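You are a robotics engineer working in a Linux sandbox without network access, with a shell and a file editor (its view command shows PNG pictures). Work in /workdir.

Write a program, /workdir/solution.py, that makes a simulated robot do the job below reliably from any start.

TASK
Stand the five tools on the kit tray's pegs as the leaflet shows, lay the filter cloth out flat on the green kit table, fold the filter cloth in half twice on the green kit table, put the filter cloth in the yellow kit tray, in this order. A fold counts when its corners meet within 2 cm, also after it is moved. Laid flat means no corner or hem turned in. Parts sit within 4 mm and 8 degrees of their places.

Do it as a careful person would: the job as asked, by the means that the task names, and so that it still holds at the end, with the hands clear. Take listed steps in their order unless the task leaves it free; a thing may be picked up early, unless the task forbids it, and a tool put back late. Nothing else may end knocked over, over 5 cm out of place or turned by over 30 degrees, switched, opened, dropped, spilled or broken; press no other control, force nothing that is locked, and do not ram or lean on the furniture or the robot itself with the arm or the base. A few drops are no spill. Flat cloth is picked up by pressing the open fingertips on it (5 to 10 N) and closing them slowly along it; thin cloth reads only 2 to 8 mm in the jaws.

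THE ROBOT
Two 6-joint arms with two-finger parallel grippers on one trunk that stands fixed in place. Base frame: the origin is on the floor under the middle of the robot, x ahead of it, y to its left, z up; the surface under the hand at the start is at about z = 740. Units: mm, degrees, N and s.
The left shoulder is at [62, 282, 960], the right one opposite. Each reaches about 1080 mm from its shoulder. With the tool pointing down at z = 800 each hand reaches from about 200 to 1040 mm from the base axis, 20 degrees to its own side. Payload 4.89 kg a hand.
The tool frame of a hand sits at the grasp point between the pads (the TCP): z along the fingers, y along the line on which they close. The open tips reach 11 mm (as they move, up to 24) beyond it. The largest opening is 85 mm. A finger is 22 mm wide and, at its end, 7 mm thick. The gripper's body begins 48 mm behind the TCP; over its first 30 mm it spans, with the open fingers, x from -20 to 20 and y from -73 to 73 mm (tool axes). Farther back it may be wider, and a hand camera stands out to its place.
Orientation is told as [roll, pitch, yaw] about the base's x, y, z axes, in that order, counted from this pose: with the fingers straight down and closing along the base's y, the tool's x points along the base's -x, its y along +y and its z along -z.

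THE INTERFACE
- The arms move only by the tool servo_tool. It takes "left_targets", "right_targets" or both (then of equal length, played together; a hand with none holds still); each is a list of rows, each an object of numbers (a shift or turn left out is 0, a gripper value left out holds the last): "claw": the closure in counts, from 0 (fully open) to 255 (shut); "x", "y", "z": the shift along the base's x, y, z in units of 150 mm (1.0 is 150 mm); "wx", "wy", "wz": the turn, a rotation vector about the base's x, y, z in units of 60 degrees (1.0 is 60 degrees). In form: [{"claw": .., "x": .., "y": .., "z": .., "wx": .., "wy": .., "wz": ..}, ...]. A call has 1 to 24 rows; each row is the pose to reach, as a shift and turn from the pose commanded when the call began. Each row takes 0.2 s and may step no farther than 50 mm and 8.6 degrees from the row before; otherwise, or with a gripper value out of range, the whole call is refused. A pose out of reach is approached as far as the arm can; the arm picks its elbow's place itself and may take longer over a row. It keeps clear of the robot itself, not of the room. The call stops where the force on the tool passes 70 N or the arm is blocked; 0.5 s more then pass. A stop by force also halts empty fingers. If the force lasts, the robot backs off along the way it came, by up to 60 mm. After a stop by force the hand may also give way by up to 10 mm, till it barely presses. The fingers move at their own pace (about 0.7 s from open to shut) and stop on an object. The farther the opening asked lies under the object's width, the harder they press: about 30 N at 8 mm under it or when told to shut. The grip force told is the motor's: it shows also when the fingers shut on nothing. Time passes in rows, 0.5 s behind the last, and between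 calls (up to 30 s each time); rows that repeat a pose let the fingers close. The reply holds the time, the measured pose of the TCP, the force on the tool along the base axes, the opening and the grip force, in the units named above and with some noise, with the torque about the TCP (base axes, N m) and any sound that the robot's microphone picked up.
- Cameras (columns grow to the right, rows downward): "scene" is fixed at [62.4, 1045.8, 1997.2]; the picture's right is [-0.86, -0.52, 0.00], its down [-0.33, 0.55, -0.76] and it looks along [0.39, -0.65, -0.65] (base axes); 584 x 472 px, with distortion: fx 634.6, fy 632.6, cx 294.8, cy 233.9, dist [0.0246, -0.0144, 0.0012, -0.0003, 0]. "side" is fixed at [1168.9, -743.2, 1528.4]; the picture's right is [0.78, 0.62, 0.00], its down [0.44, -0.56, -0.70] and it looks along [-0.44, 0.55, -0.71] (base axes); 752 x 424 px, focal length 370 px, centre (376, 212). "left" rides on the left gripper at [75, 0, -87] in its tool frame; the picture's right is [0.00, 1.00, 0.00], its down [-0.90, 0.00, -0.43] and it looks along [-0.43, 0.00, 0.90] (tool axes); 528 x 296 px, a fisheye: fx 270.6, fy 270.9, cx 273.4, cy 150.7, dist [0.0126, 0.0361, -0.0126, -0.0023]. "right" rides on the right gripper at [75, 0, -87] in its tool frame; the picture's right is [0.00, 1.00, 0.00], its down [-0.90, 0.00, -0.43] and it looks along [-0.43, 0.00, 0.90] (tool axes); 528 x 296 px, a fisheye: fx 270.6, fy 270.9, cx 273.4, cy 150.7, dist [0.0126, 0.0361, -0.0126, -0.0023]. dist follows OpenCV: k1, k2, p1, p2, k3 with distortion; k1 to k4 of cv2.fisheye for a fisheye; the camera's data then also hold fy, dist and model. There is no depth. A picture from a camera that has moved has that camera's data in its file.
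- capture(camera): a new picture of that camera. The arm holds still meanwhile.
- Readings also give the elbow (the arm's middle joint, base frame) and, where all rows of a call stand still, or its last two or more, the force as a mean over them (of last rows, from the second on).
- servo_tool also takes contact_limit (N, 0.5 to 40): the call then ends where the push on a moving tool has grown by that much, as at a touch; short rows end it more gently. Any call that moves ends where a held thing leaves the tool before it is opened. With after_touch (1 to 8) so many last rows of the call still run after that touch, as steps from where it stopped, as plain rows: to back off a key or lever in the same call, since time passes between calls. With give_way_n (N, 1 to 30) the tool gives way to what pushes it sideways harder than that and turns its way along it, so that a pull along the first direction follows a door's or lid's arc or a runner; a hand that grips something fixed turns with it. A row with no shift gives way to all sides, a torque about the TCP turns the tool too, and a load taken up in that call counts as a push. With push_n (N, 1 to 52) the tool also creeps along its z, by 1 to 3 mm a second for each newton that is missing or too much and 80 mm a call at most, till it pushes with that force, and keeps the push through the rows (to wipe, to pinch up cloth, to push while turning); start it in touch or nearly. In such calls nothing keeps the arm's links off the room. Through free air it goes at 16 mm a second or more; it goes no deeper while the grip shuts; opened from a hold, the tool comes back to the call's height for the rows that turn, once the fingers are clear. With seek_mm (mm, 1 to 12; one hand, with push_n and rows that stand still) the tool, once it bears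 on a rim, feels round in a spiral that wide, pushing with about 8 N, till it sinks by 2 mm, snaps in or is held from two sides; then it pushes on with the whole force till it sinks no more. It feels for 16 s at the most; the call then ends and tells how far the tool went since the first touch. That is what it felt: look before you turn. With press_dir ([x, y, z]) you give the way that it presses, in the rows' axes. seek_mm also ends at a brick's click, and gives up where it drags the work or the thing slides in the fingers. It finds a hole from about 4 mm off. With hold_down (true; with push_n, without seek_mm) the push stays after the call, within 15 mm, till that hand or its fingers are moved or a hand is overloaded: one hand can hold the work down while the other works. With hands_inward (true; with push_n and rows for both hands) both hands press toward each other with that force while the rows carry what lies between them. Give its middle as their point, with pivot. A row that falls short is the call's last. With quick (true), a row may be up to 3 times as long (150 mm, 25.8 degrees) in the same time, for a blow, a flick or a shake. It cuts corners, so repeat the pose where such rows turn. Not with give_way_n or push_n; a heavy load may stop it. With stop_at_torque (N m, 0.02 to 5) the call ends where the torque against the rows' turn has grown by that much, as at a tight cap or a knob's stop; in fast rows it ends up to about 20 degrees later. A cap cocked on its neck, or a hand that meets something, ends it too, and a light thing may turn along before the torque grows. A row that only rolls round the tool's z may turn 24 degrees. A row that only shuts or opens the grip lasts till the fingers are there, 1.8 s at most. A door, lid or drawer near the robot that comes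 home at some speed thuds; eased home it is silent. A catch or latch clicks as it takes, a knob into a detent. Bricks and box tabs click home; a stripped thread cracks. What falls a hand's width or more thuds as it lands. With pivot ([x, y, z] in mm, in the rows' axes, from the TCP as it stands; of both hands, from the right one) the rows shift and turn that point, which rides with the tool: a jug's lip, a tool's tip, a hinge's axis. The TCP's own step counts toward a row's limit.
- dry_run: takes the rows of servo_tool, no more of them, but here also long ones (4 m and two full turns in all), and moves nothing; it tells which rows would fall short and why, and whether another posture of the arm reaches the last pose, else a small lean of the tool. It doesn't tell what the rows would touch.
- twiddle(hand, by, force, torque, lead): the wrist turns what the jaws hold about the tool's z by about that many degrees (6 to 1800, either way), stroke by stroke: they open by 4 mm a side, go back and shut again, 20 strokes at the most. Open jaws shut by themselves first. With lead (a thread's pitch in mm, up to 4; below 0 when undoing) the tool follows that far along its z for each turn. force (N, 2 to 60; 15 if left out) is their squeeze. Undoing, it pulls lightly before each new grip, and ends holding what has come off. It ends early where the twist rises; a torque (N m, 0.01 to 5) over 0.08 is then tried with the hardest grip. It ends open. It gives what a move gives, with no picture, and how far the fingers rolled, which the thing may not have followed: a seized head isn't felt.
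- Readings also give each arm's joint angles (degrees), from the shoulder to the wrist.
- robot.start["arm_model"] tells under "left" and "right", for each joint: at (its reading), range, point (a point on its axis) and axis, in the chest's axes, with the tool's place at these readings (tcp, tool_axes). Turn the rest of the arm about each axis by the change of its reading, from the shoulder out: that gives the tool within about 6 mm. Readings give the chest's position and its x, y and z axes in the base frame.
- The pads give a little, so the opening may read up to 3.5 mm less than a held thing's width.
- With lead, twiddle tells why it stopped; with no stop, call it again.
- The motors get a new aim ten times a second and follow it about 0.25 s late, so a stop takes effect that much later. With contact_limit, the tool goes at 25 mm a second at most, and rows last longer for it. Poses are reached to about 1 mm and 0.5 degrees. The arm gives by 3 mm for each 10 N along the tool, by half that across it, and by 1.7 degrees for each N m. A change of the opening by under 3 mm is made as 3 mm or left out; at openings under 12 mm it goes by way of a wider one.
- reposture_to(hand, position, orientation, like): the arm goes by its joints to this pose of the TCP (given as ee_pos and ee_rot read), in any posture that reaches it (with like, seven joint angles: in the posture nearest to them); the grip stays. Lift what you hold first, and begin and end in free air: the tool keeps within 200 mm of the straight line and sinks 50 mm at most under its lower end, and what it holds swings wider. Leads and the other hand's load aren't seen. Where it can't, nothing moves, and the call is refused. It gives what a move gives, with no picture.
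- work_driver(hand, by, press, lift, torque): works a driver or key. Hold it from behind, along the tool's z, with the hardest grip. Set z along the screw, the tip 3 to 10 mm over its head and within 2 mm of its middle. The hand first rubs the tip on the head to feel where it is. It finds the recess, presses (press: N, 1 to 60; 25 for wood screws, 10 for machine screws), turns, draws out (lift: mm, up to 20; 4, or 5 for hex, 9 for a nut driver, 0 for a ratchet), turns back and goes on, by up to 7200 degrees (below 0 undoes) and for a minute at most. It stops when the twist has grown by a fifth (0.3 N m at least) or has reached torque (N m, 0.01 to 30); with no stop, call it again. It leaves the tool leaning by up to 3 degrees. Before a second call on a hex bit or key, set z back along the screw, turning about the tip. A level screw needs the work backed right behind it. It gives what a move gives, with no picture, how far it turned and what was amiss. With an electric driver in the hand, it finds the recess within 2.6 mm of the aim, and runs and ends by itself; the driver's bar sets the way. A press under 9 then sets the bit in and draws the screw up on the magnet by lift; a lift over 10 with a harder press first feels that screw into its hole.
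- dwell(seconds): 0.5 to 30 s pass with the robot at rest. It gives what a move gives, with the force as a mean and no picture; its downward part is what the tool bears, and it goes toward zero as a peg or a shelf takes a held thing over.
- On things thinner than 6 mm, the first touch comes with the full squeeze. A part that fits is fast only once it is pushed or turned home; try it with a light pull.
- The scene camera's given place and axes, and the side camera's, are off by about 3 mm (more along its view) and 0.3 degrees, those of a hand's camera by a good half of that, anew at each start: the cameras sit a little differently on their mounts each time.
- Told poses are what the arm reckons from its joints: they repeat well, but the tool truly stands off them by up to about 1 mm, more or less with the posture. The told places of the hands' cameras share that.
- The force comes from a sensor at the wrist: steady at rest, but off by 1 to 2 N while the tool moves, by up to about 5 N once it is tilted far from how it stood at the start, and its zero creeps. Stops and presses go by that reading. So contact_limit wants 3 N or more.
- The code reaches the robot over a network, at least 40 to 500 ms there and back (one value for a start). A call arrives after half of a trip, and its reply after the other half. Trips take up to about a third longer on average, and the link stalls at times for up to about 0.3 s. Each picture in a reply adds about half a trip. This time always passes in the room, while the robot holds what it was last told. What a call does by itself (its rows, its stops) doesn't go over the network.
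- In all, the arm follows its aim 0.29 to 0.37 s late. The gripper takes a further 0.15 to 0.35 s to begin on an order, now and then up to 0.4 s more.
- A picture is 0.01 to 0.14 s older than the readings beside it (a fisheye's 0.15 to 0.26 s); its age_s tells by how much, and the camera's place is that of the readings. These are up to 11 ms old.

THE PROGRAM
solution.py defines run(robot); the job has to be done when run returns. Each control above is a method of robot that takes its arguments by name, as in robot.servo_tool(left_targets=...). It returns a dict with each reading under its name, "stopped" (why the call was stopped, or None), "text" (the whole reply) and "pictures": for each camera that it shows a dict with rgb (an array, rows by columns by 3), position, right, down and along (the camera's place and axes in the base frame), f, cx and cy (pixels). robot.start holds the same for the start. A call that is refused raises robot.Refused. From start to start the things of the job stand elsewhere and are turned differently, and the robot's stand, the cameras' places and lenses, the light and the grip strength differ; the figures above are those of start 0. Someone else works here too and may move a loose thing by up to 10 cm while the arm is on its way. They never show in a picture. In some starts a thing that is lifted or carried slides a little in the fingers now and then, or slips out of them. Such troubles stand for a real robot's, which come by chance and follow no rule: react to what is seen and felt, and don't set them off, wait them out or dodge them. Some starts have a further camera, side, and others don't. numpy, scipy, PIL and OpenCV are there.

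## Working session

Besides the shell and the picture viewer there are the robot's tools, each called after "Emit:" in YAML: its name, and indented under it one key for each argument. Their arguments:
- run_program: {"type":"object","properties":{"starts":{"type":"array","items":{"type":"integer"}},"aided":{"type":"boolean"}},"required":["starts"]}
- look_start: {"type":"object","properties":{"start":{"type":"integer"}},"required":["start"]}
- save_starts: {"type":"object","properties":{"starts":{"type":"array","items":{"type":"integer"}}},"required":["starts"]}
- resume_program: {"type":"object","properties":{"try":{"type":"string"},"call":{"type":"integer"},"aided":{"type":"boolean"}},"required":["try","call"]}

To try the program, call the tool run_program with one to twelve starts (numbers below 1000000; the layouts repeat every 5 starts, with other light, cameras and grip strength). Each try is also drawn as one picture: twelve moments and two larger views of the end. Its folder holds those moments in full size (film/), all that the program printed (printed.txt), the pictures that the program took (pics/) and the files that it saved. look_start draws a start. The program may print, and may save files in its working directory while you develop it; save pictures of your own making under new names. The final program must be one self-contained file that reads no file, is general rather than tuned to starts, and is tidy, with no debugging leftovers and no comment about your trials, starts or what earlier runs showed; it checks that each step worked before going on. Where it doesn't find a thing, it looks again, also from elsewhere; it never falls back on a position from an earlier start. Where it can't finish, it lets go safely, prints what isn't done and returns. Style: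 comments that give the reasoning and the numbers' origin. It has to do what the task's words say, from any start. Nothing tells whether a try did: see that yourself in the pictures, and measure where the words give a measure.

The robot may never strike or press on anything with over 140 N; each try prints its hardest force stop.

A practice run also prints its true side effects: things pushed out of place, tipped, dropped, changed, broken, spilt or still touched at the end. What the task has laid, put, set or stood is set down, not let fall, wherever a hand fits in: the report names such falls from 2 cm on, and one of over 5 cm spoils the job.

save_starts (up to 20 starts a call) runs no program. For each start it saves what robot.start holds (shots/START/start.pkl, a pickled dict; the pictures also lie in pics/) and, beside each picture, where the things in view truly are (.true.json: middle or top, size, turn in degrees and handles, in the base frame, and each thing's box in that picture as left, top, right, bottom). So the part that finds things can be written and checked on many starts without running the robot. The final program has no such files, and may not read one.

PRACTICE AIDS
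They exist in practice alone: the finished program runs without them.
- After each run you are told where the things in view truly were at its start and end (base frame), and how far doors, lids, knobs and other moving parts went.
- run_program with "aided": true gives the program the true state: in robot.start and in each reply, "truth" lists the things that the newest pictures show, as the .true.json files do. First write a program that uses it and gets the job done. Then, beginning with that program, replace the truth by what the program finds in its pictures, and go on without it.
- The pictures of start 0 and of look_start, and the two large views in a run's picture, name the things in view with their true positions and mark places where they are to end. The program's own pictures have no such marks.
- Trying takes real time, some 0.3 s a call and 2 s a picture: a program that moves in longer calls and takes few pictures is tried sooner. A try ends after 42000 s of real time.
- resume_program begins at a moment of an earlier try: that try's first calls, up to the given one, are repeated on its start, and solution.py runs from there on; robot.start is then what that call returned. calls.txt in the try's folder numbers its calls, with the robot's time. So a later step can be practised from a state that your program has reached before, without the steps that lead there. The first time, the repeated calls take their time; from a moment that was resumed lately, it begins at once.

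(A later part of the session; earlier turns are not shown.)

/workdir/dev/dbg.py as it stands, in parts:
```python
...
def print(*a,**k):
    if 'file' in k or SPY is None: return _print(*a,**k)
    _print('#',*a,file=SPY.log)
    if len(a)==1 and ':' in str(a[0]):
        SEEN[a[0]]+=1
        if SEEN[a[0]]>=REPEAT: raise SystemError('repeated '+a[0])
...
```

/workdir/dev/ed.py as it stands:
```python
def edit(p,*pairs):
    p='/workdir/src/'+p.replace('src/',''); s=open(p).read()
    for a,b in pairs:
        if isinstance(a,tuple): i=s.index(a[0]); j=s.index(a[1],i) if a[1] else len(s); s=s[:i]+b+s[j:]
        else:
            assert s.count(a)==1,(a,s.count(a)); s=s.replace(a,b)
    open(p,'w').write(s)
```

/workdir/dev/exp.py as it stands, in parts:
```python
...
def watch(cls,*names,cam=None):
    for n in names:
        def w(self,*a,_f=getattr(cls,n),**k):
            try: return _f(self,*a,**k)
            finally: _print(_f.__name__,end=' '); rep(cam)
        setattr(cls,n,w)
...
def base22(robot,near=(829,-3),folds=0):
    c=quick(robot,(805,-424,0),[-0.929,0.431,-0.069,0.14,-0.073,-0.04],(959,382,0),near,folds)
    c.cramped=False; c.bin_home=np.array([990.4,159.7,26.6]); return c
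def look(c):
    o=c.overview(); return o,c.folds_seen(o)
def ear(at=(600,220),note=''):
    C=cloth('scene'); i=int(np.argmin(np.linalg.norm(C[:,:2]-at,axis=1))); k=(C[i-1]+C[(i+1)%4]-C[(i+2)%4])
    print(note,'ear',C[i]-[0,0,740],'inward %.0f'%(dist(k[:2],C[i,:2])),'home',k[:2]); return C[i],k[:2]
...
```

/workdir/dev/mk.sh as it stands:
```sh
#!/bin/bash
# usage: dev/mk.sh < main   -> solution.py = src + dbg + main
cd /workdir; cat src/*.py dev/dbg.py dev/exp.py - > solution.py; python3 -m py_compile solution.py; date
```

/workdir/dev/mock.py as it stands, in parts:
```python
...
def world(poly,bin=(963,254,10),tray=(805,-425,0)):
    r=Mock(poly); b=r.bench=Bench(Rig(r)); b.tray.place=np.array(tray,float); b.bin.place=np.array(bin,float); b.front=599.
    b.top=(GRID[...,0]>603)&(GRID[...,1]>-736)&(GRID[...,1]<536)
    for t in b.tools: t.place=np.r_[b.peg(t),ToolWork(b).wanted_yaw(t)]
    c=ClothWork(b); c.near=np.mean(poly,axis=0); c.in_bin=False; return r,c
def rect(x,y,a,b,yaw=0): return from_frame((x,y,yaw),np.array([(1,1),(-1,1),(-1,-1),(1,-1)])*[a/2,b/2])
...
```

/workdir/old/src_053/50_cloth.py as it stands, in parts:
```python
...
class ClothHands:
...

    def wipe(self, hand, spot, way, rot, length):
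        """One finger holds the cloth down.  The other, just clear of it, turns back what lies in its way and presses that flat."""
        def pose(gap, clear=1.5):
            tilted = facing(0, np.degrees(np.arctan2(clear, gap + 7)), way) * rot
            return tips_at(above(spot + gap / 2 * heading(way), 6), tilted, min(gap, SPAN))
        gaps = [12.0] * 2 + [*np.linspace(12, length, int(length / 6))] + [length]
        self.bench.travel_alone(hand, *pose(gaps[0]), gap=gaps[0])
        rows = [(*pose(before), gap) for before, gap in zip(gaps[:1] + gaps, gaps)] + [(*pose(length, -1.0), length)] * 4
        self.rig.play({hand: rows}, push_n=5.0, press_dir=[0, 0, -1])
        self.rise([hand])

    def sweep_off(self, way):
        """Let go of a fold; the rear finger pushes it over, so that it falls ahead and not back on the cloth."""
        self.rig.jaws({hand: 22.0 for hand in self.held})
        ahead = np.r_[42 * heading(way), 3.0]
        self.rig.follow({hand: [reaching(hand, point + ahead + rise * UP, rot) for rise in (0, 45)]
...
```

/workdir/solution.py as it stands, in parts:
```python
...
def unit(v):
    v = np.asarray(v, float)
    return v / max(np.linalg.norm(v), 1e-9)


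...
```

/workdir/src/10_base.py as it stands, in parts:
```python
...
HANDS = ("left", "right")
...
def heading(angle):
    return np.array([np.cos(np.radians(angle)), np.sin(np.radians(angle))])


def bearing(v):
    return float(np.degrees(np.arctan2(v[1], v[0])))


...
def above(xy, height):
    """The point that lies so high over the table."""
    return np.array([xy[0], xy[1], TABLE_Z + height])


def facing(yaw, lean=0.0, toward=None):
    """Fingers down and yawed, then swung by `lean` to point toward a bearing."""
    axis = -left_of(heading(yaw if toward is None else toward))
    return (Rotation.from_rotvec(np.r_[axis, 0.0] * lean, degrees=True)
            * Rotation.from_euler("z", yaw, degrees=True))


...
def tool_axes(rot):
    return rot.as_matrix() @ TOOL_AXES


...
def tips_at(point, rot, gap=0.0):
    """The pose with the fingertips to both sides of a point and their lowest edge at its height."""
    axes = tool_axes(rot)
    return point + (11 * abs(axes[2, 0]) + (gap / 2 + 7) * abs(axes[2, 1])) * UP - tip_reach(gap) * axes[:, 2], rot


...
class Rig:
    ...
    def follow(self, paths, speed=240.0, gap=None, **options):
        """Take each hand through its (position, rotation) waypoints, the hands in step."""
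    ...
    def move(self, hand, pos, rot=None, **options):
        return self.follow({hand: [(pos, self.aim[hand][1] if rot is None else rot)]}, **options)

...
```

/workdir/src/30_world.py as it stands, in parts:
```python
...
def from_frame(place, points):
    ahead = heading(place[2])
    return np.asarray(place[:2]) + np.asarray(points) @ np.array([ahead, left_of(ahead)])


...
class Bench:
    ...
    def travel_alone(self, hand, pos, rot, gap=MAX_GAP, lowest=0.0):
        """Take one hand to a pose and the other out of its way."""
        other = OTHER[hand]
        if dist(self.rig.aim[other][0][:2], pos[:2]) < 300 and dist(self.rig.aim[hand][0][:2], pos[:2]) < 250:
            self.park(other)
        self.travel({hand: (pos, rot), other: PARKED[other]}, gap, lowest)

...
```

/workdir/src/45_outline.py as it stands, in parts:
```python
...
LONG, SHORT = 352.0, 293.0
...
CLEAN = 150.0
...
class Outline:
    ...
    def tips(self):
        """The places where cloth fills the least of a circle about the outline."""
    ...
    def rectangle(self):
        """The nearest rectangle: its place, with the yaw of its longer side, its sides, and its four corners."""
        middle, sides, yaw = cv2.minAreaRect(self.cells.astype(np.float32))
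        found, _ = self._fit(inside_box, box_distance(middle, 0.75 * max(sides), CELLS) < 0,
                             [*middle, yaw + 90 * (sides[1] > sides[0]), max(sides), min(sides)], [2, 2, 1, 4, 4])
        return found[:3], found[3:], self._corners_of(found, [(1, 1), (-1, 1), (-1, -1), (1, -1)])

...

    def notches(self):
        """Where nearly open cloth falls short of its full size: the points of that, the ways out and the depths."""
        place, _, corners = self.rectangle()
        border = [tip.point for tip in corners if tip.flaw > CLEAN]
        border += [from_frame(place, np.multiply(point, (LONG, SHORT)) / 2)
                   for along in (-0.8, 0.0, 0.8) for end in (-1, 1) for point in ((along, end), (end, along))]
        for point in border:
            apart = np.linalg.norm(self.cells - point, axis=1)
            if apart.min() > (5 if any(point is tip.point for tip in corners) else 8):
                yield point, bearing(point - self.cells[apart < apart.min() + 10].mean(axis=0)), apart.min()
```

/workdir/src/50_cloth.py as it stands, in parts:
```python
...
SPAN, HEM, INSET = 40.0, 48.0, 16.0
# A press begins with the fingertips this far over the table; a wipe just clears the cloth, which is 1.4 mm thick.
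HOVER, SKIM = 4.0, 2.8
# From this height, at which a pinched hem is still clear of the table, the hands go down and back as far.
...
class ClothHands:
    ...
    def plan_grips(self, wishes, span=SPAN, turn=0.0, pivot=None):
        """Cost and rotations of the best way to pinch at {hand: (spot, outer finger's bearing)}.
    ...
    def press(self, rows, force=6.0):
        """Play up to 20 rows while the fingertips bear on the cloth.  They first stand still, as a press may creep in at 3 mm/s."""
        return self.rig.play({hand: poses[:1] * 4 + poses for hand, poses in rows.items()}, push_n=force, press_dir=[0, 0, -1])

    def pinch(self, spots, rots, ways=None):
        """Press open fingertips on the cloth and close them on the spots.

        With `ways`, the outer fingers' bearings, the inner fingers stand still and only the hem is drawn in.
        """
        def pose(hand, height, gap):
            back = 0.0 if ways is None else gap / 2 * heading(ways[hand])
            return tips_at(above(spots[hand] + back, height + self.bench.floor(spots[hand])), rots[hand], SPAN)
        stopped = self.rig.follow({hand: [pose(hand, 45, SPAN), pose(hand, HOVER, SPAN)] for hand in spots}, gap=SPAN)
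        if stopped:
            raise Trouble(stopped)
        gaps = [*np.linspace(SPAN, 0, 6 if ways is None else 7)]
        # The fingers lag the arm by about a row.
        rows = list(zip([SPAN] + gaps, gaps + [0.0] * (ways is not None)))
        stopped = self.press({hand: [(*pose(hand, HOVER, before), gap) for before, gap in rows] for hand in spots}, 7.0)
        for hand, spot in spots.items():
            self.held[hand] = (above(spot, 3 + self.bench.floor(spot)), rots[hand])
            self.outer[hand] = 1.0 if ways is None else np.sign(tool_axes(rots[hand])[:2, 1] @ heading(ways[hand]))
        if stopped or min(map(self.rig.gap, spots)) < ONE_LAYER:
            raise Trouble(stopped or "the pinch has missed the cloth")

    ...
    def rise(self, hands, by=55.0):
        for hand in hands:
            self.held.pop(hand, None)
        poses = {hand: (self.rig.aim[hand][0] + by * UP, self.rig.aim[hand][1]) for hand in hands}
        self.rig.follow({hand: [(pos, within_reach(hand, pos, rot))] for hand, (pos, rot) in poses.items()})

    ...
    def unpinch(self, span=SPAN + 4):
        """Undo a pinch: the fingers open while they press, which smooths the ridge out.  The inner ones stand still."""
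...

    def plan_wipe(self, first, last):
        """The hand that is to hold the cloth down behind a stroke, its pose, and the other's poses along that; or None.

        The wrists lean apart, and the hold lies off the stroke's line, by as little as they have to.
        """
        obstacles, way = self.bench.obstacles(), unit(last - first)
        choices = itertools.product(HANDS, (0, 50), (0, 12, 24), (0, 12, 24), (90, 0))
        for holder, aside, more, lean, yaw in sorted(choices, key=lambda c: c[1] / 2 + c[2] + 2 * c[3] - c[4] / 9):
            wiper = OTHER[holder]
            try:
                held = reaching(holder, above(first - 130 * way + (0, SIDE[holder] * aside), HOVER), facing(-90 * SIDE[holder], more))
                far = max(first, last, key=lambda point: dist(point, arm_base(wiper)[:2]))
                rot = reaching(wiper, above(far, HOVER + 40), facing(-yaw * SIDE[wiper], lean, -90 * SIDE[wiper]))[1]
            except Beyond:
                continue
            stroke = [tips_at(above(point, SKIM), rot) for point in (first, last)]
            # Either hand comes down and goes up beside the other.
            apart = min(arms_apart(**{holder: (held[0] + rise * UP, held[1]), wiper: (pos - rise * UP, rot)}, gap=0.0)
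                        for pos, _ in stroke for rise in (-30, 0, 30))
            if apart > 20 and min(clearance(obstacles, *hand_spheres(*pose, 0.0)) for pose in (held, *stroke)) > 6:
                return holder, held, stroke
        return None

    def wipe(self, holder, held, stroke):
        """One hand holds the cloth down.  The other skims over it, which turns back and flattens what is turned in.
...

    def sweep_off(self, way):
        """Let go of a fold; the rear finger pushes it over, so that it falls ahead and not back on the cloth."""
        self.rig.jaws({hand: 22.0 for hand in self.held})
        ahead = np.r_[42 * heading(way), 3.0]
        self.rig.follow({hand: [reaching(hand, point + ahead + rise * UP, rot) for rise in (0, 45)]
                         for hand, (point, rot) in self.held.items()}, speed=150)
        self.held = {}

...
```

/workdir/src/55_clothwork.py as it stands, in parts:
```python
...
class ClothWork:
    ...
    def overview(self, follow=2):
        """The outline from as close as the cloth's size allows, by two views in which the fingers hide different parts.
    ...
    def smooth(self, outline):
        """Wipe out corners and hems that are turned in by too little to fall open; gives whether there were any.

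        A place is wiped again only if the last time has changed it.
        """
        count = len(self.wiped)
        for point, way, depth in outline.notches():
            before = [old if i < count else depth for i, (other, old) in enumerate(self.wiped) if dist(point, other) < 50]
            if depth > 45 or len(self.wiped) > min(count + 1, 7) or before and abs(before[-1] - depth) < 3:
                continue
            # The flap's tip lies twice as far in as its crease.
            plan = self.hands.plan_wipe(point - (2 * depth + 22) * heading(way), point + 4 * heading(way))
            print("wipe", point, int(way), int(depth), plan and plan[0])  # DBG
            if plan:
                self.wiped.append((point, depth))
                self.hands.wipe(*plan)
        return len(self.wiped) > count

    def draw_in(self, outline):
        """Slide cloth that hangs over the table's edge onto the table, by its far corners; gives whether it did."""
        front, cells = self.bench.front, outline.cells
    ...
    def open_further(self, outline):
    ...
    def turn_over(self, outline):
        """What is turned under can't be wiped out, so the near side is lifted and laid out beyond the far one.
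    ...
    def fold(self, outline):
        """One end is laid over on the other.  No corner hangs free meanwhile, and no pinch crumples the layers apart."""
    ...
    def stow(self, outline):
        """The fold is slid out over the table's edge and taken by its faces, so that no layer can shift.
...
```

```bash
cd /workdir
cd dev; python3 - <<'E'
from ed import edit
edit('50_cloth.py',(('    def plan_wipe(self','    def sweep_off'),'''    def wipe(self, hand, edge, way, rot, length, crimp):
        """Turn back what is turned in toward where the cloth's edge should be.

        One finger holds the cloth down and the other skims over it; if that bore on the cloth, it would drag it.
        A corner keeps its crease and springs up again, unless it is bent the other way by a pinch (`crimp`).
        """
        def pose(outer, gap, clear):
            """By how far the outer finger is from the edge, and how much higher it is than the inner one."""
            tilted = facing(0, np.clip(np.degrees(np.arctan2(clear, gap + 7)), -4, 4), way) * rot
            return tips_at(above(edge - (outer + gap / 2) * heading(way), HOVER), tilted, gap)

        def work(stages, force):
            # The fingers lag the arm by about a row.
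            self.press({hand: [(*pose(*before), stage[1]) for before, stage in zip([stages[0], *stages], [*stages, stages[-1]])]}, force)
        opening = [(WIPED + length - gap, gap, SKIM) for gap in np.linspace(12, length, int(length / 4.4))]
        self.bench.travel_alone(hand, *pose(*opening[0]), gap=12.0)
        work(opening, 10.0)
        if crimp:
            work([(WIPED, gap, -SKIM) for gap in np.linspace(length, SPAN, 2 + int((length - SPAN) / 7))]
                 + [(WIPED + SPAN - gap, gap, 0) for gap in np.linspace(SPAN, 0, 7)], 7.0)
            self.held[hand], self.outer[hand] = (self.rig.tips(hand), rot), np.sign(tool_axes(rot)[:2, 1] @ heading(way))
            self.unpinch(SPAN + 8)
        else:
            self.rise([hand])

'''),
('''# A press begins with the fingertips this far over the table; a wipe just clears the cloth, which is 1.4 mm thick.
HOVER, SKIM = 4.0, 2.8''','''# A press begins with the fingertips this far over the table.
HOVER = 4.0
# A wiping finger is two layers of cloth higher than the other, and ends this far inside the cloth's edge.
SKIM, WIPED = 2.8, 12.0'''))
edit('55_clothwork.py',(('            # The flap\'s tip lies twice','        return len(self.wiped) > count'),'''            # The flap's tip lies twice as far in as its crease.
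            length = np.clip(2 * depth + 20, 58.0, 82.0)
            wish = point - (WIPED + length) * heading(way), way
            cost, rots = min((self.hands.plan_grips({hand: wish}, length) for hand in HANDS), key=lambda plan: plan[0])
            print("wipe", point, int(way), int(depth), cost)  # DBG
            if rots:
                self.wiped.append((point, depth))
                (hand, rot), = rots.items()
                self.hands.wipe(hand, point, way, rot, length, corner)
'''),('for point, way, depth in outline.notches():','for point, way, depth, corner in outline.notches():'))
edit('45_outline.py',(('    def notches(self)',None),'''    def notches(self):
        """Where nearly open cloth falls short of its full size: the points, the ways out, the depths, and which are corners."""
        place, _, corners = self.rectangle()
        border = [(tip.point, tip.way) for tip in corners if tip.flaw > CLEAN]
        border += [(from_frame(place, np.multiply(point, (LONG, SHORT)) / 2), None)
                   for along in (-0.8, 0.0, 0.8) for end in (-1, 1) for point in ((along, end), (end, along))]
        for point, bisector in border:
            apart = np.linalg.norm(self.cells - point, axis=1)
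            if bisector is not None or apart.min() > 8:
                way = bearing(point - self.cells[apart < apart.min() + 10].mean(axis=0))
                yield point, way if bisector is None else bisector, apart.min(), bisector is not None
'''))
E
cd ..; dev/mk.sh <<'E'
LIMIT=1500
def run(robot):
    c=base22(robot); H=c.hands; rig=c.rig
    o,ok=look(c); c.turn_over(o); o,ok=look(c)
    watch(ClothHands,'press')
    c.smooth(o); t,k=ear()
    o,ok=look(c)
    if t[2]>753:
        c.smooth(o); t,k=ear(); o,ok=look(c)
    if t[2]>753: return
    watch(ClothHands,'take_edge','lead','sweep_off')
    c.fold(o)
    o,ok=look(c); c.fold(o)
    o,ok=look(c); c.stow(o)
    o,ok=look(c)
E
```

```text
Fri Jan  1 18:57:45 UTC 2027
```

Emit:
resume_program:
  try: "053_start22"
  call: 310
  aided: true

```text
start 22: the program crashed; ended at 881 s after 85 calls; force stops 0; side effects: wk bin was pushed out of place; picture: runs/062_start22/film.png
truly, at the start (base frame, mm): crevice tool middle [762.0, 348.0, 807.0], turned -93.0 degrees; blower cone middle [653.0, 300.0, 792.0], turned -72.0 degrees; dusting brush middle [761.0, 243.0, 778.0], turned -100.0 degrees; stepped adaptor middle [681.0, 186.0, 781.0], turned -104.0 degrees; upholstery tool middle [722.0, 104.0, 777.0], turned -66.0 degrees; filter cloth middle [941.0, 236.0, 777.0], its own corners [[895.0, 232.0, 764.0], [898.0, 140.0, 768.0], [1014.0, 299.0, 787.0], [921.0, 351.0, 744.0]], 18% lying open; green kit table top [965.0, -100.0, 740.0], turned -90.0 degrees; yellow kit tray top [762.0, -425.0, 744.0], turned -90.0 degrees; kit tray middle [805.0, -425.0, 755.0], turned -90.0 degrees
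truly, at the end (base frame, mm): crevice tool middle [918.0, -324.0, 811.0], turned -90.0 degrees; blower cone middle [917.0, -368.0, 796.0], turned -48.0 degrees; dusting brush middle [917.0, -423.0, 782.0], turned -53.0 degrees; stepped adaptor middle [917.0, -477.0, 785.0], turned -89.0 degrees; upholstery tool middle [917.0, -522.0, 781.0], turned -88.0 degrees; filter cloth middle [671.0, 32.0, 728.0], its own corners [[792.0, 219.0, 741.0], [582.0, 170.0, 667.0], [592.0, -152.0, 672.0], [814.0, -132.0, 741.0]], 73% lying open; green kit table top [965.0, -100.0, 740.0], turned -90.0 degrees; yellow kit tray top [762.0, -424.0, 744.0], turned -90.0 degrees; cloth bin middle [958.0, 378.0, 762.0], turned -90.0 degrees
press 27 [[922, 206, 1], [637, 207, 6], [613, -138, 1], [904, -147, 1]] spread 462 1.0 8.0 gaps 83.5 11.9
press 29 [[890, 241, 1], [658, 184, 6], [584, -104, -6], [874, -110, 1]] spread 461 0.91 31.0 gaps 2.3 11.9
press 31 [[890, 241, 1], [626, 217, 6], [584, -104, -6], [874, -110, 1]] spread 461 0.95 25.0 gaps 47.9 11.9
press 40 [[888, 241, 1], [609, 237, 6], [580, -99, -9], [870, -108, 1]] spread 458 0.99 13.0 gaps 63.7 11.9
press 42 [[869, 238, 3], [626, 215, 9], [593, -73, -48], [838, -94, 1]] spread 418 0.86 22.0 gaps 2.3 11.9
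press 44 [[869, 238, 3], [594, 249, 9], [593, -73, -48], [838, -94, 1]] spread 421 0.89 16.0 gaps 47.9 11.9
press 48 [[866, 238, 5], [593, 237, 7], [598, -80, -56], [831, -100, 1]] spread 420 0.88 17.0 gaps 57.1 11.9
press 50 [[844, 236, 1], [582, 221, -25], [597, -99, -14], [813, -116, 1]] spread 416 0.81 14.0 gaps 2.3 11.9
press 52 [[843, 236, 1], [581, 221, -24], [597, -98, -57], [813, -115, 1]] spread 418 0.81 12.0 gaps 48.5 11.9
press 61 [[796, 219, 1], [579, 168, -52], [593, -145, -68], [817, -131, 1]] spread 422 0.74 18.0 gaps 0.0 0.0
press 70 [[795, 218, 1], [580, 170, -52], [600, -147, -69], [815, -132, 1]] spread 419 0.74 18.0 gaps 0.0 0.0
press 79 [[795, 218, 1], [578, 170, -52], [599, -148, -70], [815, -132, 1]] spread 421 0.74 18.0 gaps 0.0 0.0
Traceback (most recent call last):
  File "solution.py", line 2300, in run
    c.fold(o)
    ~~~~~~^^^
  File "solution.py", line 2066, in fold
    place, depth = self.take_side(outline)
                   ~~~~~~~~~~~~~~^^^^^^^^^
  File "solution.py", line 2036, in take_side
    raise Trouble("the cloth does not slide to the table's edge")
<run_path>.Trouble: the cloth does not slide to the table's edge
```

```bash
cd /workdir; sed -n '22,$p' runs/062*/log.txt | grep -v -E "^[0-9]+ t[0-9/]+ (overview|rise|park|jaws)" | awk '/PIC.*overview/{c++; if(c%2) next} {print}' | cut -c1-200
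```

```text
20 t745/113 sweep_off<turn_over L [940.5,187.1,84.8] [0,-8,-90] F[0,0,-1] g22.1/0 R [938.2,-137.3,84.5] [-2,-9,90] F[0,0,0] g21.4/0
24 PIC 5 right overview<look [[926,200,1],[664,180,4],[617,-144,1],[910,-151,1]] 0.98 15.0
# folds 0 excess [3.8 5.3] fill 0.986 flaws [2503, 55, 81, 87] [768.7  27.6  88.1]
# wipe [625.6 210.4] 133 35 6.153157497371905
25 t758/128 wipe<smooth L [687.5,144.7,28.9] [-4,0,-137] F[0,1,0] g11.9/0 R [600.1,-520.7,250.0] [0,0,0] F[0,0,0] g11.9/0
26 t764/146 press<w L [663.5,170.5,11.0] [-2,0,-137] F[0,0,9] g83.5/5
27 PIC 6 scene cloth<rep [[922,206,1],[637,207,6],[613,-138,1],[904,-147,1]] 1.0 8.0
28 t769/166 press<w L [660.3,173.5,25.3] [0,0,-137] F[-1,2,7] g2.3/37
29 PIC 7 scene cloth<rep [[890,241,1],[658,184,6],[584,-104,-6],[874,-110,1]] 0.91 31.0
30 t773/181 press<w L [643.6,190.5,22.4] [0,0,-137] F[1,-1,3] g47.9/0
31 PIC 8 scene cloth<rep [[890,241,1],[626,217,6],[584,-104,-6],[874,-110,1]] 0.95 25.0
33 PIC 9 scene cloth<ear [[890,241,1],[629,217,15],[584,-104,-6],[874,-110,1]] 0.96 20.0
#  ear [629. 217.  15.] inward 42 home [600. 247.]
37 PIC 11 right overview<look [[890,241,1],[629,217,15],[584,-104,-6],[874,-110,1]] 0.96 20.0
# folds 0 excess [  2.  -14.8] fill 0.971 flaws [1143, 157, 119, 82] [742.2  68.   88.3]
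# wipe [608.4 249. ] 133 22 6.300964283667594
38 t789/204 wipe<smooth L [657.3,197.1,29.0] [-4,0,-137] F[-1,0,0] g11.9/0 R [600.3,-521.0,250.5] [0,0,0] F[1,0,1] g11.9/0
39 t794/222 press<w L [640.2,215.6,16.9] [-2,0,-137] F[1,-2,9] g63.7/3
40 PIC 12 scene cloth<rep [[888,241,1],[609,237,6],[580,-99,-9],[870,-108,1]] 0.99 13.0
41 t798/241 press<w L [643.1,212.8,25.3] [0,0,-137] F[-2,2,9] g2.3/22
42 PIC 13 scene cloth<rep [[869,238,3],[626,215,9],[593,-73,-48],[838,-94,1]] 0.86 22.0
43 t802/260 press<w L [626.8,229.2,22.8] [0,0,-137] F[0,0,3] g47.9/0
44 PIC 14 scene cloth<rep [[869,238,3],[594,249,9],[593,-73,-48],[838,-94,1]] 0.89 16.0
# wipe [ 598.  -104.8] 223 10 0.884607849143356
46 t807/270 wipe<smooth L [645.0,-59.3,28.0] [-4,0,-46] F[0,0,0] g11.9/0
47 t812/288 press<w L [629.3,-76.2,18.8] [-3,0,-47] F[0,1,11] g57.1/2
48 PIC 15 scene cloth<rep [[866,238,5],[593,237,7],[598,-80,-56],[831,-100,1]] 0.88 17.0
49 t816/308 press<w L [634.9,-69.6,25.3] [0,0,-46] F[-2,-1,7] g2.3/5
50 PIC 16 scene cloth<rep [[844,236,1],[582,221,-25],[597,-99,-14],[813,-116,1]] 0.81 14.0
51 t820/324 press<w L [617.7,-85.0,22.3] [0,0,-46] F[1,2,4] g48.5/1
52 PIC 17 scene cloth<rep [[843,236,1],[581,221,-24],[597,-98,-57],[813,-115,1]] 0.81 12.0
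54 PIC 18 scene cloth<ear [[842,236,1],[581,222,-25],[598,-93,-70],[813,-115,1]] 0.81 10.0
#  ear [581. 222. -25.] inward 58 home [627. 258.]
58 PIC 20 left overview<look [[842,236,1],[581,222,-25],[596,-93,-70],[813,-115,1]] 0.81 10.0
# folds 0 excess [ -0.3 -57.2] fill 0.941 flaws [37, 848, 69, 101] [710.4  69.7  85.5]
59 t832/346 slide<take_side L [645.4,226.7,29.1] [0,-8,-95] F[0,1,0] g0.0/29 R [636.3,115.2,29.5] [0,-8,85] F[1,0,1] g0.0/30
60 t835/361 press<w L [616.4,174.7,26.2] [0,-8,-90] F[1,1,7] g0.0/29 R [615.5,63.2,26.7] [0,-8,90] F[0,1,5] g0.0/30
61 PIC 21 scene cloth<rep [[796,219,1],[579,168,-52],[593,-145,-68],[817,-131,1]] 0.74 18.0
67 PIC 23 right overview<take_side [[797,218,1],[585,173,-70],[592,-150,-68],[815,-132,1]] 0.73 10.0
# slid [-5.4 11.4  3.1] 208.39036560058594 353.1509704589844
68 t850/386 slide<take_side L [602.5,181.4,29.1] [0,-8,-87] F[0,0,0] g0.0/30 R [608.0,71.3,29.1] [0,-8,93] F[0,0,1] g0.0/29
69 t852/395 press<w L [615.8,174.8,26.4] [0,-8,-90] F[-2,1,6] g0.0/30 R [615.9,64.2,26.5] [0,-8,90] F[-1,1,5] g0.0/30
70 PIC 24 scene cloth<rep [[795,218,1],[580,170,-52],[600,-147,-69],[815,-132,1]] 0.74 18.0
76 PIC 26 right overview<take_side [[795,218,1],[583,171,-71],[592,-151,-68],[814,-132,1]] 0.73 10.0
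# slid [-6.2 10.7  3.3] 208.44683837890625 352.44561767578125
77 t868/420 slide<take_side L [601.1,180.2,28.6] [0,-8,-87] F[0,0,0] g0.0/29 R [607.6,70.4,29.1] [0,-8,93] F[0,0,1] g0.0/30
78 t870/428 press<w L [615.9,174.4,26.4] [0,-8,-90] F[-2,0,7] g0.0/29 R [616.2,63.7,26.7] [0,-8,90] F[-1,1,5] g0.0/30
79 PIC 27 scene cloth<rep [[795,218,1],[578,170,-52],[599,-148,-70],[815,-132,1]] 0.74 18.0
85 PIC 29 right overview<take_side [[792,219,1],[582,170,-73],[592,-152,-68],[814,-132,1]] 0.73 10.0
# slid [-6.9 10.5  3.6] 207.87596130371094 352.6322326660156
```

```bash
cd /workdir
cd dev; python3 - <<'E'
from ed import edit
edit('50_cloth.py',(('    def wipe(self','    def sweep_off'),'''    def wipe(self, hand, spot, way, rot, length):
        """One finger holds the cloth down at a spot.  The other skims away from it and turns back what lies in its way.

        If that finger bore on the cloth, it would drag it along.  The hand stays down afterwards.
        """
        def pose(gap, back=0.0):
            tilted = facing(0, min(np.degrees(np.arctan2(SKIM, gap + 7)), 4.0), way) * rot
            return tips_at(above(spot + (gap / 2 - back) * heading(way), HOVER), tilted, gap)
        gaps = [*np.linspace(12, length, int(length / 4.4))]
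        # The fingers come down well behind a flap that may be standing up.
        self.bench.travel_alone(hand, *pose(gaps[0], 15.0), gap=gaps[0])
        self.rig.move(hand, *pose(gaps[0]))
        self.press({hand: [(*pose(before), gap) for before, gap in zip(gaps[:1] + gaps, gaps + gaps[-1:])]}, 10.0)

'''),
('''        With `ways`, the outer fingers' bearings, the inner fingers stand still and only the hem is drawn in.
''','''        With `ways`, the outer fingers' bearings, the inner fingers stand still and only the hem is drawn in.
        They first go there, unless they are `down` already.
'''),
('def pinch(self, spots, rots, ways=None):','def pinch(self, spots, rots, ways=None, down=False):'),
('''        stopped = self.rig.follow({hand: [pose(hand, 45, SPAN)''','''        stopped = not down and self.rig.follow({hand: [pose(hand, 45, SPAN)'''))
edit('55_clothwork.py',(('            # The flap\'s tip lies twice','        return len(self.wiped) > count'),'''            # The flap's tip lies twice as far in as its crease.
            lengths = [min(2 * depth + 16, 80.0)] * (depth > 18 or not corner) + [SPAN] * corner
            spots = [point - (WIPED + length) * heading(way) for length in lengths]
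            cost, rots = min((self.hands.plan_grips({hand: (spots[0], way)}, lengths[0]) for hand in HANDS), key=lambda plan: plan[0])
            print("wipe", point, int(way), int(depth), cost)  # DBG
            if not rots:
                continue
            self.wiped.append((point, depth))
            (hand, rot), = rots.items()
            for spot, length in zip(spots, lengths):
                self.hands.wipe(hand, spot, way, rot, length)
            if corner:
                # A corner keeps its crease and springs up again, unless a pinch bends it the other way.
                self.hands.pinch({hand: spots[-1]}, rots, {hand: way}, down=True)
                self.hands.unpinch(SPAN + 8)
            else:
                self.hands.rise([hand])
'''))
E
cd ..; dev/mk.sh <<'E'
LIMIT=1500
def run(robot):
    c=base22(robot); H=c.hands; rig=c.rig
    o,ok=look(c); c.turn_over(o); o,ok=look(c)
    watch(ClothHands,'press')
    c.smooth(o); t,k=ear()
    o,ok=look(c)
    if not ok:
        c.open_further(o); t,k=ear(); o,ok=look(c)
    if not ok: return
    watch(ClothHands,'take_edge','lead','sweep_off')
    c.fold(o)
    o,ok=look(c); c.fold(o)
    o,ok=look(c); c.stow(o)
    o,ok=look(c)
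E
```

```text
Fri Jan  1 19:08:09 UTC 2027
```

Emit:
resume_program:
  try: "053_start22"
  call: 310
  aided: true

```text
start 22: the program crashed; ended at 772 s after 32 calls; force stops 0; side effects: wk bin was pushed out of place; picture: runs/063_start22/film.png
truly, at the start (base frame, mm): crevice tool middle [762.0, 348.0, 807.0], turned -93.0 degrees; blower cone middle [653.0, 300.0, 792.0], turned -72.0 degrees; dusting brush middle [761.0, 243.0, 778.0], turned -100.0 degrees; stepped adaptor middle [681.0, 186.0, 781.0], turned -104.0 degrees; upholstery tool middle [722.0, 104.0, 777.0], turned -66.0 degrees; filter cloth middle [941.0, 236.0, 777.0], its own corners [[895.0, 232.0, 764.0], [898.0, 140.0, 768.0], [1014.0, 299.0, 787.0], [921.0, 351.0, 744.0]], 18% lying open; green kit table top [965.0, -100.0, 740.0], turned -90.0 degrees; yellow kit tray top [762.0, -425.0, 744.0], turned -90.0 degrees; kit tray middle [805.0, -425.0, 755.0], turned -90.0 degrees
truly, at the end (base frame, mm): crevice tool middle [918.0, -324.0, 811.0], turned -90.0 degrees; blower cone middle [917.0, -368.0, 796.0], turned -48.0 degrees; dusting brush middle [917.0, -423.0, 782.0], turned -53.0 degrees; stepped adaptor middle [917.0, -477.0, 785.0], turned -89.0 degrees; upholstery tool middle [917.0, -522.0, 781.0], turned -88.0 degrees; filter cloth middle [778.0, 27.0, 742.0], its own corners [[931.0, 194.0, 754.0], [673.0, 177.0, 744.0], [629.0, -148.0, 741.0], [919.0, -150.0, 741.0]], 96% lying open; green kit table top [965.0, -100.0, 740.0], turned -90.0 degrees; yellow kit tray top [762.0, -424.0, 744.0], turned -90.0 degrees; cloth bin middle [958.0, 378.0, 762.0], turned -90.0 degrees
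Traceback (most recent call last):
  File "solution.py", line 2292, in run
    c.smooth(o); t,k=ear()
    ~~~~~~~~^^^
  File "solution.py", line 1959, in smooth
    lengths = [min(2 * depth + 16, 80.0)] * (depth > 18 or not corner) + [SPAN] * corner
              ~~~~~~~~~~~~~~~~~~~~~~~~~~~~^~~~~~~~~~~~~~~~~~~~~~~~~~~~
TypeError: can't multiply sequence by non-int of type 'numpy.bool'
```

```bash
cd /workdir; sed -n '22,$p' runs/063*/log.txt | grep -v -E "^[0-9]+ t[0-9/]+ (overview|rise|park|jaws)" | awk '/PIC.*overview/{c++; if(c%2) next} {print}' | sed 's/ F\[[^]]*\]//g' | cut -c1-170
```

```text
# slid [1.7 0.1 0. ] 260.0 352.0
21 t745/68 take_edge<take_side L [522.0,185.3,130.2] [0,-8,-90] g66.3/0 R [520.6,-129.8,129.6] [0,-8,90] g66.0/0
22 t747/70 take_edge<take_side L [547.9,188.3,11.4] [60,-4,-97] g66.3/0 R [547.2,-132.0,11.7] [-60,-4,97] g66.0/0
23 t749/72 take_edge<take_side L [599.0,188.3,11.0] [60,-4,-97] g66.3/0 R [597.5,-132.3,11.4] [-60,-4,97] g66.0/0
24 t753/85 take_edge<take_side L [572.7,188.8,15.1] [60,-4,-97] g2.3/8 R [571.4,-133.1,15.2] [-60,-4,97] g2.3/6
25 t760/110 lead<turn_over L [820.3,186.2,62.6] [0,-8,-90] g2.3/7 R [819.2,-135.7,61.1] [0,-8,90] g2.0/5
26 t762/117 lead<turn_over L [897.5,185.7,37.8] [0,-8,-90] g2.3/8 R [896.4,-135.8,37.0] [0,-8,90] g2.0/5
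28 t765/124 sweep_off<turn_over L [939.0,185.9,85.5] [0,-8,-90] g21.4/0 R [937.6,-136.2,84.3] [-2,-9,90] g22.1/0
30 PIC 6 right overview<look [[931,194,14],[673,177,4],[629,-148,1],[919,-150,1]] 0.96 18.0
# folds 0 excess [0.8 1.9] fill 0.992 flaws [2380, 73, 110, 111] [775.3  24.3  88.7]
```

```bash
cd /workdir/dev; python3 - <<'E'
from ed import edit
edit('55_clothwork.py',('''            lengths = [min(2 * depth + 16, 80.0)] * (depth > 18 or not corner) + [SPAN] * corner
''','''            lengths = [min(2 * depth + 16, 80.0)] if depth > 18 or not corner else []
            lengths += [SPAN] * corner
'''))
E
cat > m6.py <<'E'
from mock import *
bin=(960,380,0)
for poly in (rect(797,-27,352,293),rect(768,10,293,352)):
    for i in range(4):
      for cut in (24,48):
        p=[*poly[:i],poly[i]+cut*unit(poly[i-1]-poly[i]),poly[i]+cut*unit(poly[(i+1)%4]-poly[i]),*poly[i+1:]]
        r,c=world(p,bin); c.cramped=False; print(c.smooth(c.overview()))
r,c=world(rect(797,-27,328,293),bin); c.cramped=False; print(c.smooth(c.overview()))
E
python3 m6.py 2>&1 | tail -40; cd ..; tail -16 solution.py > tmp/main.py; sed -n '/^LIMIT=1500/,$p' solution.py > tmp/main.py; dev/mk.sh < tmp/main.py
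```

```text
wipe [971. 119.] 45 15 9.693767755217966
True
wipe [971. 119.] 45 32 9.580056408028486
True
wipe [621. 119.] 135 17 5.776569493543253
True
wipe [621. 119.] 135 33 5.734258163306811
True
wipe [ 621. -175.] 225 18 0.642620860643035
True
wipe [ 621. -175.] -135 35 0.7376266407100602
True
wipe [ 971. -175.] 315 17 11.143221636048558
True
wipe [ 971. -175.] -45 33 11.256437708241238
True
wipe [913. 185.] 45 15 1.829223075114021
True
wipe [913. 185.] 45 33 1.7076455557449208
True
wipe [621. 185.] 135 17 6.027579370940675
True
wipe [621. 185.] 135 33 5.969631246077504
True
wipe [ 621. -167.] 225 18 0.6635195760546027
True
wipe [ 621. -167.] 225 35 0.7590876943670936
True
wipe [ 913. -167.] -45 17 7.2272672534140385
True
wipe [ 913. -167.] -45 35 7.349071287626498
True
wipe [972.   89.2] -1 12 24.031812244546863
wipe [620.   89.2] -179 12 3.573836502189714
True
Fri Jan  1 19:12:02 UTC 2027
```

Emit:
resume_program:
  try: "053_start22"
  call: 310
  aided: true

```text
start 22: the program crashed; ended at 766 s after 29 calls; force stops 0; side effects: wk bin was pushed out of place; picture: runs/064_start22/film.png
truly, at the start (base frame, mm): crevice tool middle [762.0, 348.0, 807.0], turned -93.0 degrees; blower cone middle [653.0, 300.0, 792.0], turned -72.0 degrees; dusting brush middle [761.0, 243.0, 778.0], turned -100.0 degrees; stepped adaptor middle [681.0, 186.0, 781.0], turned -104.0 degrees; upholstery tool middle [722.0, 104.0, 777.0], turned -66.0 degrees; filter cloth middle [941.0, 236.0, 777.0], its own corners [[895.0, 232.0, 764.0], [898.0, 140.0, 768.0], [1014.0, 299.0, 787.0], [921.0, 351.0, 744.0]], 18% lying open; green kit table top [965.0, -100.0, 740.0], turned -90.0 degrees; yellow kit tray top [762.0, -425.0, 744.0], turned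 -90.0 degrees; kit tray middle [805.0, -425.0, 755.0], turned -90.0 degrees
truly, at the end (base frame, mm): crevice tool middle [918.0, -324.0, 811.0], turned -90.0 degrees; blower cone middle [917.0, -368.0, 796.0], turned -48.0 degrees; dusting brush middle [917.0, -423.0, 782.0], turned -53.0 degrees; stepped adaptor middle [917.0, -477.0, 785.0], turned -89.0 degrees; upholstery tool middle [917.0, -522.0, 781.0], turned -88.0 degrees; filter cloth middle [768.0, 33.0, 742.0], its own corners [[919.0, 209.0, 741.0], [640.0, 188.0, 758.0], [620.0, -144.0, 741.0], [911.0, -144.0, 741.0]], 98% lying open; green kit table top [965.0, -100.0, 740.0], turned -90.0 degrees; yellow kit tray top [762.0, -424.0, 744.0], turned -90.0 degrees; kit tray middle [804.0, -424.0, 755.0], turned -90.0 degrees; cloth bin middle [958.0, 378.0, 762.0], turned -90.0 degrees
press 28 [[919, 209, 1], [636, 195, 4], [620, -144, 1], [911, -144, 1]] spread 462 0.99 10.0 gaps 81.8 11.9
Traceback (most recent call last):
  File "solution.py", line 2293, in run
    c.smooth(o); t,k=ear()
    ~~~~~~~~^^^
  File "solution.py", line 1969, in smooth
    self.hands.wipe(hand, spot, way, rot, length)
    ~~~~~~~~~~~~~~~^^^^^^^^^^^^^^^^^^^^^^^^^^^^^^
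  File "solution.py", line 1665, in wipe
    self.bench.travel_alone(hand, *pose(gaps[0], 15.0), gap=gaps[0])
    ~~~~~~~~~~~~~~~~~~~~~~~^^^^^^^^^^^^^^^^^^^^^^^^^^^^^^^^^^^^^^^^^
  File "solution.py", line 701, in travel_alone
    self.travel({hand: (pos, rot), other: PARKED[other]}, gap, lowest)
    ~~~~~~~~~~~^^^^^^^^^^^^^^^^^^^^^^^^^^^^^^^^^^^^^^^^^^^^^^^^^^^^^^^
  File "solution.py", line 691, in travel
    raise Trouble(stopped)
<run_path>.Trouble: stopped in row 3 (left hand): the held thing left the tool; the commanded pose is now the measured one
```

```bash
cd /workdir; cat > dev/c5.sh <<'E'
#!/bin/bash
# c5.sh run from : dev log from a line on
sed -n "${2:-1},\$p" /workdir/runs/$(printf %03d $1)_*/log.txt | grep -v -E "^[0-9]+ t[0-9/]+ (overview|rise|park|jaws)" | awk '/PIC.*overview/{c++; if(c%2) next} {print}' | sed 's/ F\[[^]]*\]//g; s/ scene cloth<[a-z]*//; s/ right overview<[a-z_]*/ ov/' | grep -v -E "take_edge.* g6[56]\.|pinch<.* g(39|40)\.|wipe<.* g1[12]\.|slide<" | cut -c1-${W:-150}
E
chmod +x dev/c5.sh; dev/c5.sh 64 20
```

```text
18 t743/132 lead<turn_over L [899.3,186.7,35.6] [0,-8,-90] g2.0/4 R [897.8,-137.2,36.3] [0,-8,90] g2.0/8
20 t746/142 sweep_off<turn_over L [939.7,186.7,85.1] [0,-8,-90] g22.1/0 R [938.9,-138.0,85.1] [-2,-9,90] g22.1/0
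24 PIC 5 ov [[926,200,1],[664,172,4],[629,-154,1],[920,-150,1]] 0.97 15.0
# folds 0 excess [4. 5.] fill 0.985 flaws [2570, 70, 114, 110] [772.  23.  90.]
# wipe [623. 201.] 135 35 6.033194523550114
27 t765/185 press<w L [660.8,163.2,11.1] [-2,0,-135] g81.8/4
28 PIC 6 [[919,209,1],[636,195,4],[620,-144,1],[911,-144,1]] 0.99 10.0
```

```bash
cd /workdir/dev; python3 - <<'E'
from ed import edit
edit('55_clothwork.py',(('            # The flap\'s tip lies twice','        return len(self.wiped) > count'),'''            # The flap's tip lies twice as far in as its crease.
            ear = corner and depth < 27
            length = SPAN if ear else min(2 * depth + 16, 80.0)
            spot = point - (WIPED + length) * heading(way)
            cost, rots = min((self.hands.plan_grips({hand: (spot, way)}, length) for hand in HANDS), key=lambda plan: plan[0])
            print("wipe", point, int(way), int(depth), cost)  # DBG
            if not rots:
                continue
            self.wiped.append((point, depth))
            (hand, rot), = rots.items()
            self.hands.wipe(hand, spot, way, rot, length)
            if ear:
                # A corner keeps its crease and springs up again, unless a pinch bends it the other way.
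                self.hands.pinch({hand: spot}, rots, {hand: way}, down=True)
                self.hands.unpinch(SPAN + 8)
            else:
                self.hands.rise([hand])
'''))
E
python3 m6.py 2>&1 | tail -4; cd ..; dev/mk.sh <<'E'
LIMIT=1500
def run(robot):
    c=base22(robot); H=c.hands; rig=c.rig
    o,ok=look(c); c.turn_over(o); o,ok=look(c)
    watch(ClothHands,'press')
    for i in range(3):
        if not ok:
            c.open_further(o); t,k=ear(); o,ok=look(c)
    if not ok: return
    watch(ClothHands,'take_edge','lead','sweep_off')
    c.fold(o)
    o,ok=look(c); c.fold(o)
    o,ok=look(c); c.stow(o)
    o,ok=look(c)
E
```

```text
True
wipe [972.   89.2] -1 12 24.031812244546863
wipe [620.   89.2] -179 12 3.573836502189714
True
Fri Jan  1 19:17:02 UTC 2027
```

Emit:
resume_program:
  try: "053_start22"
  call: 310
  aided: true

```text
start 22: the program ran to its end; ended at 833 s after 62 calls; force stops 0; side effects: wk bin was pushed out of place; picture: runs/065_start22/film.png
truly, at the start (base frame, mm): crevice tool middle [762.0, 348.0, 807.0], turned -93.0 degrees; blower cone middle [653.0, 300.0, 792.0], turned -72.0 degrees; dusting brush middle [761.0, 243.0, 778.0], turned -100.0 degrees; stepped adaptor middle [681.0, 186.0, 781.0], turned -104.0 degrees; upholstery tool middle [722.0, 104.0, 777.0], turned -66.0 degrees; filter cloth middle [941.0, 236.0, 777.0], its own corners [[895.0, 232.0, 764.0], [898.0, 140.0, 768.0], [1014.0, 299.0, 787.0], [921.0, 351.0, 744.0]], 18% lying open; green kit table top [965.0, -100.0, 740.0], turned -90.0 degrees; yellow kit tray top [762.0, -425.0, 744.0], turned -90.0 degrees; kit tray middle [805.0, -425.0, 755.0], turned -90.0 degrees
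truly, at the end (base frame, mm): crevice tool middle [918.0, -324.0, 811.0], turned -90.0 degrees; blower cone middle [917.0, -368.0, 796.0], turned -48.0 degrees; dusting brush middle [917.0, -423.0, 782.0], turned -53.0 degrees; stepped adaptor middle [917.0, -477.0, 785.0], turned -89.0 degrees; upholstery tool middle [917.0, -522.0, 781.0], turned -88.0 degrees; filter cloth middle [769.0, 53.0, 742.0], its own corners [[919.0, 228.0, 749.0], [645.0, 209.0, 760.0], [623.0, -123.0, 741.0], [914.0, -124.0, 741.0]], 98% lying open; green kit table top [965.0, -100.0, 740.0], turned -90.0 degrees; yellow kit tray top [762.0, -424.0, 744.0], turned -90.0 degrees; cloth bin middle [958.0, 378.0, 762.0], turned -90.0 degrees
press 36 [[915, 213, 9], [641, 197, 6], [617, -136, 1], [908, -140, 1]] spread 458 0.99 15.0 gaps 81.8 11.9
press 45 [[931, 217, 9], [665, 192, 14], [629, -131, 1], [924, -134, 1]] spread 460 0.98 25.0 gaps 0.0 0.0
press 56 [[922, 225, 9], [635, 222, 14], [623, -123, 1], [915, -126, 1]] spread 458 1.0 14.0 gaps 72.9 11.9
```

```bash
cd /workdir; dev/c5.sh 65 22
```

```text
# slid [1.7 0.1 0. ] 261.99993896484375 351.99993896484375
24 t753/107 take_edge<take_side L [572.4,189.3,15.3] [60,-4,-97] g2.3/8 R [572.1,-133.8,15.0] [-60,-4,97] g2.0/11
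25 t759/145 lead<turn_over L [819.7,186.6,62.6] [0,-8,-90] g2.3/8 R [819.9,-136.6,61.6] [0,-8,90] g2.0/11
26 t761/158 lead<turn_over L [897.6,186.6,38.3] [0,-8,-90] g2.3/8 R [897.3,-136.1,37.5] [0,-8,90] g2.0/11
28 t764/167 sweep_off<turn_over L [939.0,186.6,84.7] [0,-8,-90] g21.4/0 R [938.6,-136.6,85.8] [-2,-9,90] g22.1/0
30 PIC 6 ov [[928,196,11],[669,174,3],[630,-152,1],[923,-149,1]] 0.97 15.0
# folds 0 excess [0.2 3. ] fill 0.993 flaws [2572, 63, 110, 108] [773.1  23.1  90. ]
# wipe [625.1 199.2] 134 35 6.030536388261504
35 t785/205 press<w L [662.6,162.5,10.0] [-2,0,-135] g81.8/5
36 PIC 8 [[915,213,9],[641,197,6],[617,-136,1],[908,-140,1]] 0.99 15.0
38 PIC 9 [[910,218,9],[647,191,14],[613,-132,1],[904,-133,1]] 0.98 25.0
#  ear [647. 191.  14.] inward 40 home [619. 219.]
40 PIC 10 ov [[910,218,9],[647,191,14],[613,-132,1],[904,-133,1]] 0.98 25.0
# folds 0 excess [1.6 4.7] fill 0.990 flaws [1700, 154, 94, 97] [757.2  42.3  88.8]
# draw in [20.  0.] {'left': array([874., 188.]), 'right': array([ 868., -100.])}
44 t801/239 press<w L [894.5,187.2,24.9] [0,0,-90] g0.0/29 R [888.4,-100.5,25.6] [0,0,-90] g0.0/30
45 PIC 12 [[931,217,9],[665,192,14],[629,-131,1],[924,-134,1]] 0.98 25.0
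47 PIC 13 [[930,217,8],[665,192,14],[629,-131,1],[922,-133,1]] 0.98 25.0
#  ear [665. 192.  14.] inward 39 home [637. 219.]
50 PIC 14 ov [[930,217,8],[665,192,14],[629,-131,1],[922,-133,1]] 0.98 25.0
# folds 0 excess [3.1 4.9] fill 0.993 flaws [1642, 49, 110, 100] [775.8  42.9  89. ]
# wipe [629.9 223. ] 134 27 6.185312966993059
55 t824/280 press<w L [664.3,188.7,14.3] [-2,0,-136] g72.9/4
56 PIC 16 [[922,225,9],[635,222,14],[623,-123,1],[915,-126,1]] 1.0 14.0
58 PIC 17 [[919,228,9],[645,209,20],[623,-123,1],[914,-124,1]] 0.98 20.0
#  ear [645. 209.  20.] inward 26 home [628. 229.]
60 PIC 18 ov [[919,228,9],[645,209,20],[623,-123,1],[914,-124,1]] 0.98 20.0
# folds 0 excess [4. 3.] fill 0.990 flaws [682, 78, 102, 106] [767.  51.  90.]
```

```bash
cd /workdir; sed -i 's/ear = corner and depth < 27/ear = corner and depth < 29/' src/55_clothwork.py; sed -n '/^LIMIT=1500/,$p' solution.py | sed 's/range(3)/range(6)/; s/LIMIT=1500/LIMIT=2000/' > tmp/main.py; dev/mk.sh < tmp/main.py; ls runs | tail -3
```

```text
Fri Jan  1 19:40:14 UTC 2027
063_start22
064_start22
065_start22
```

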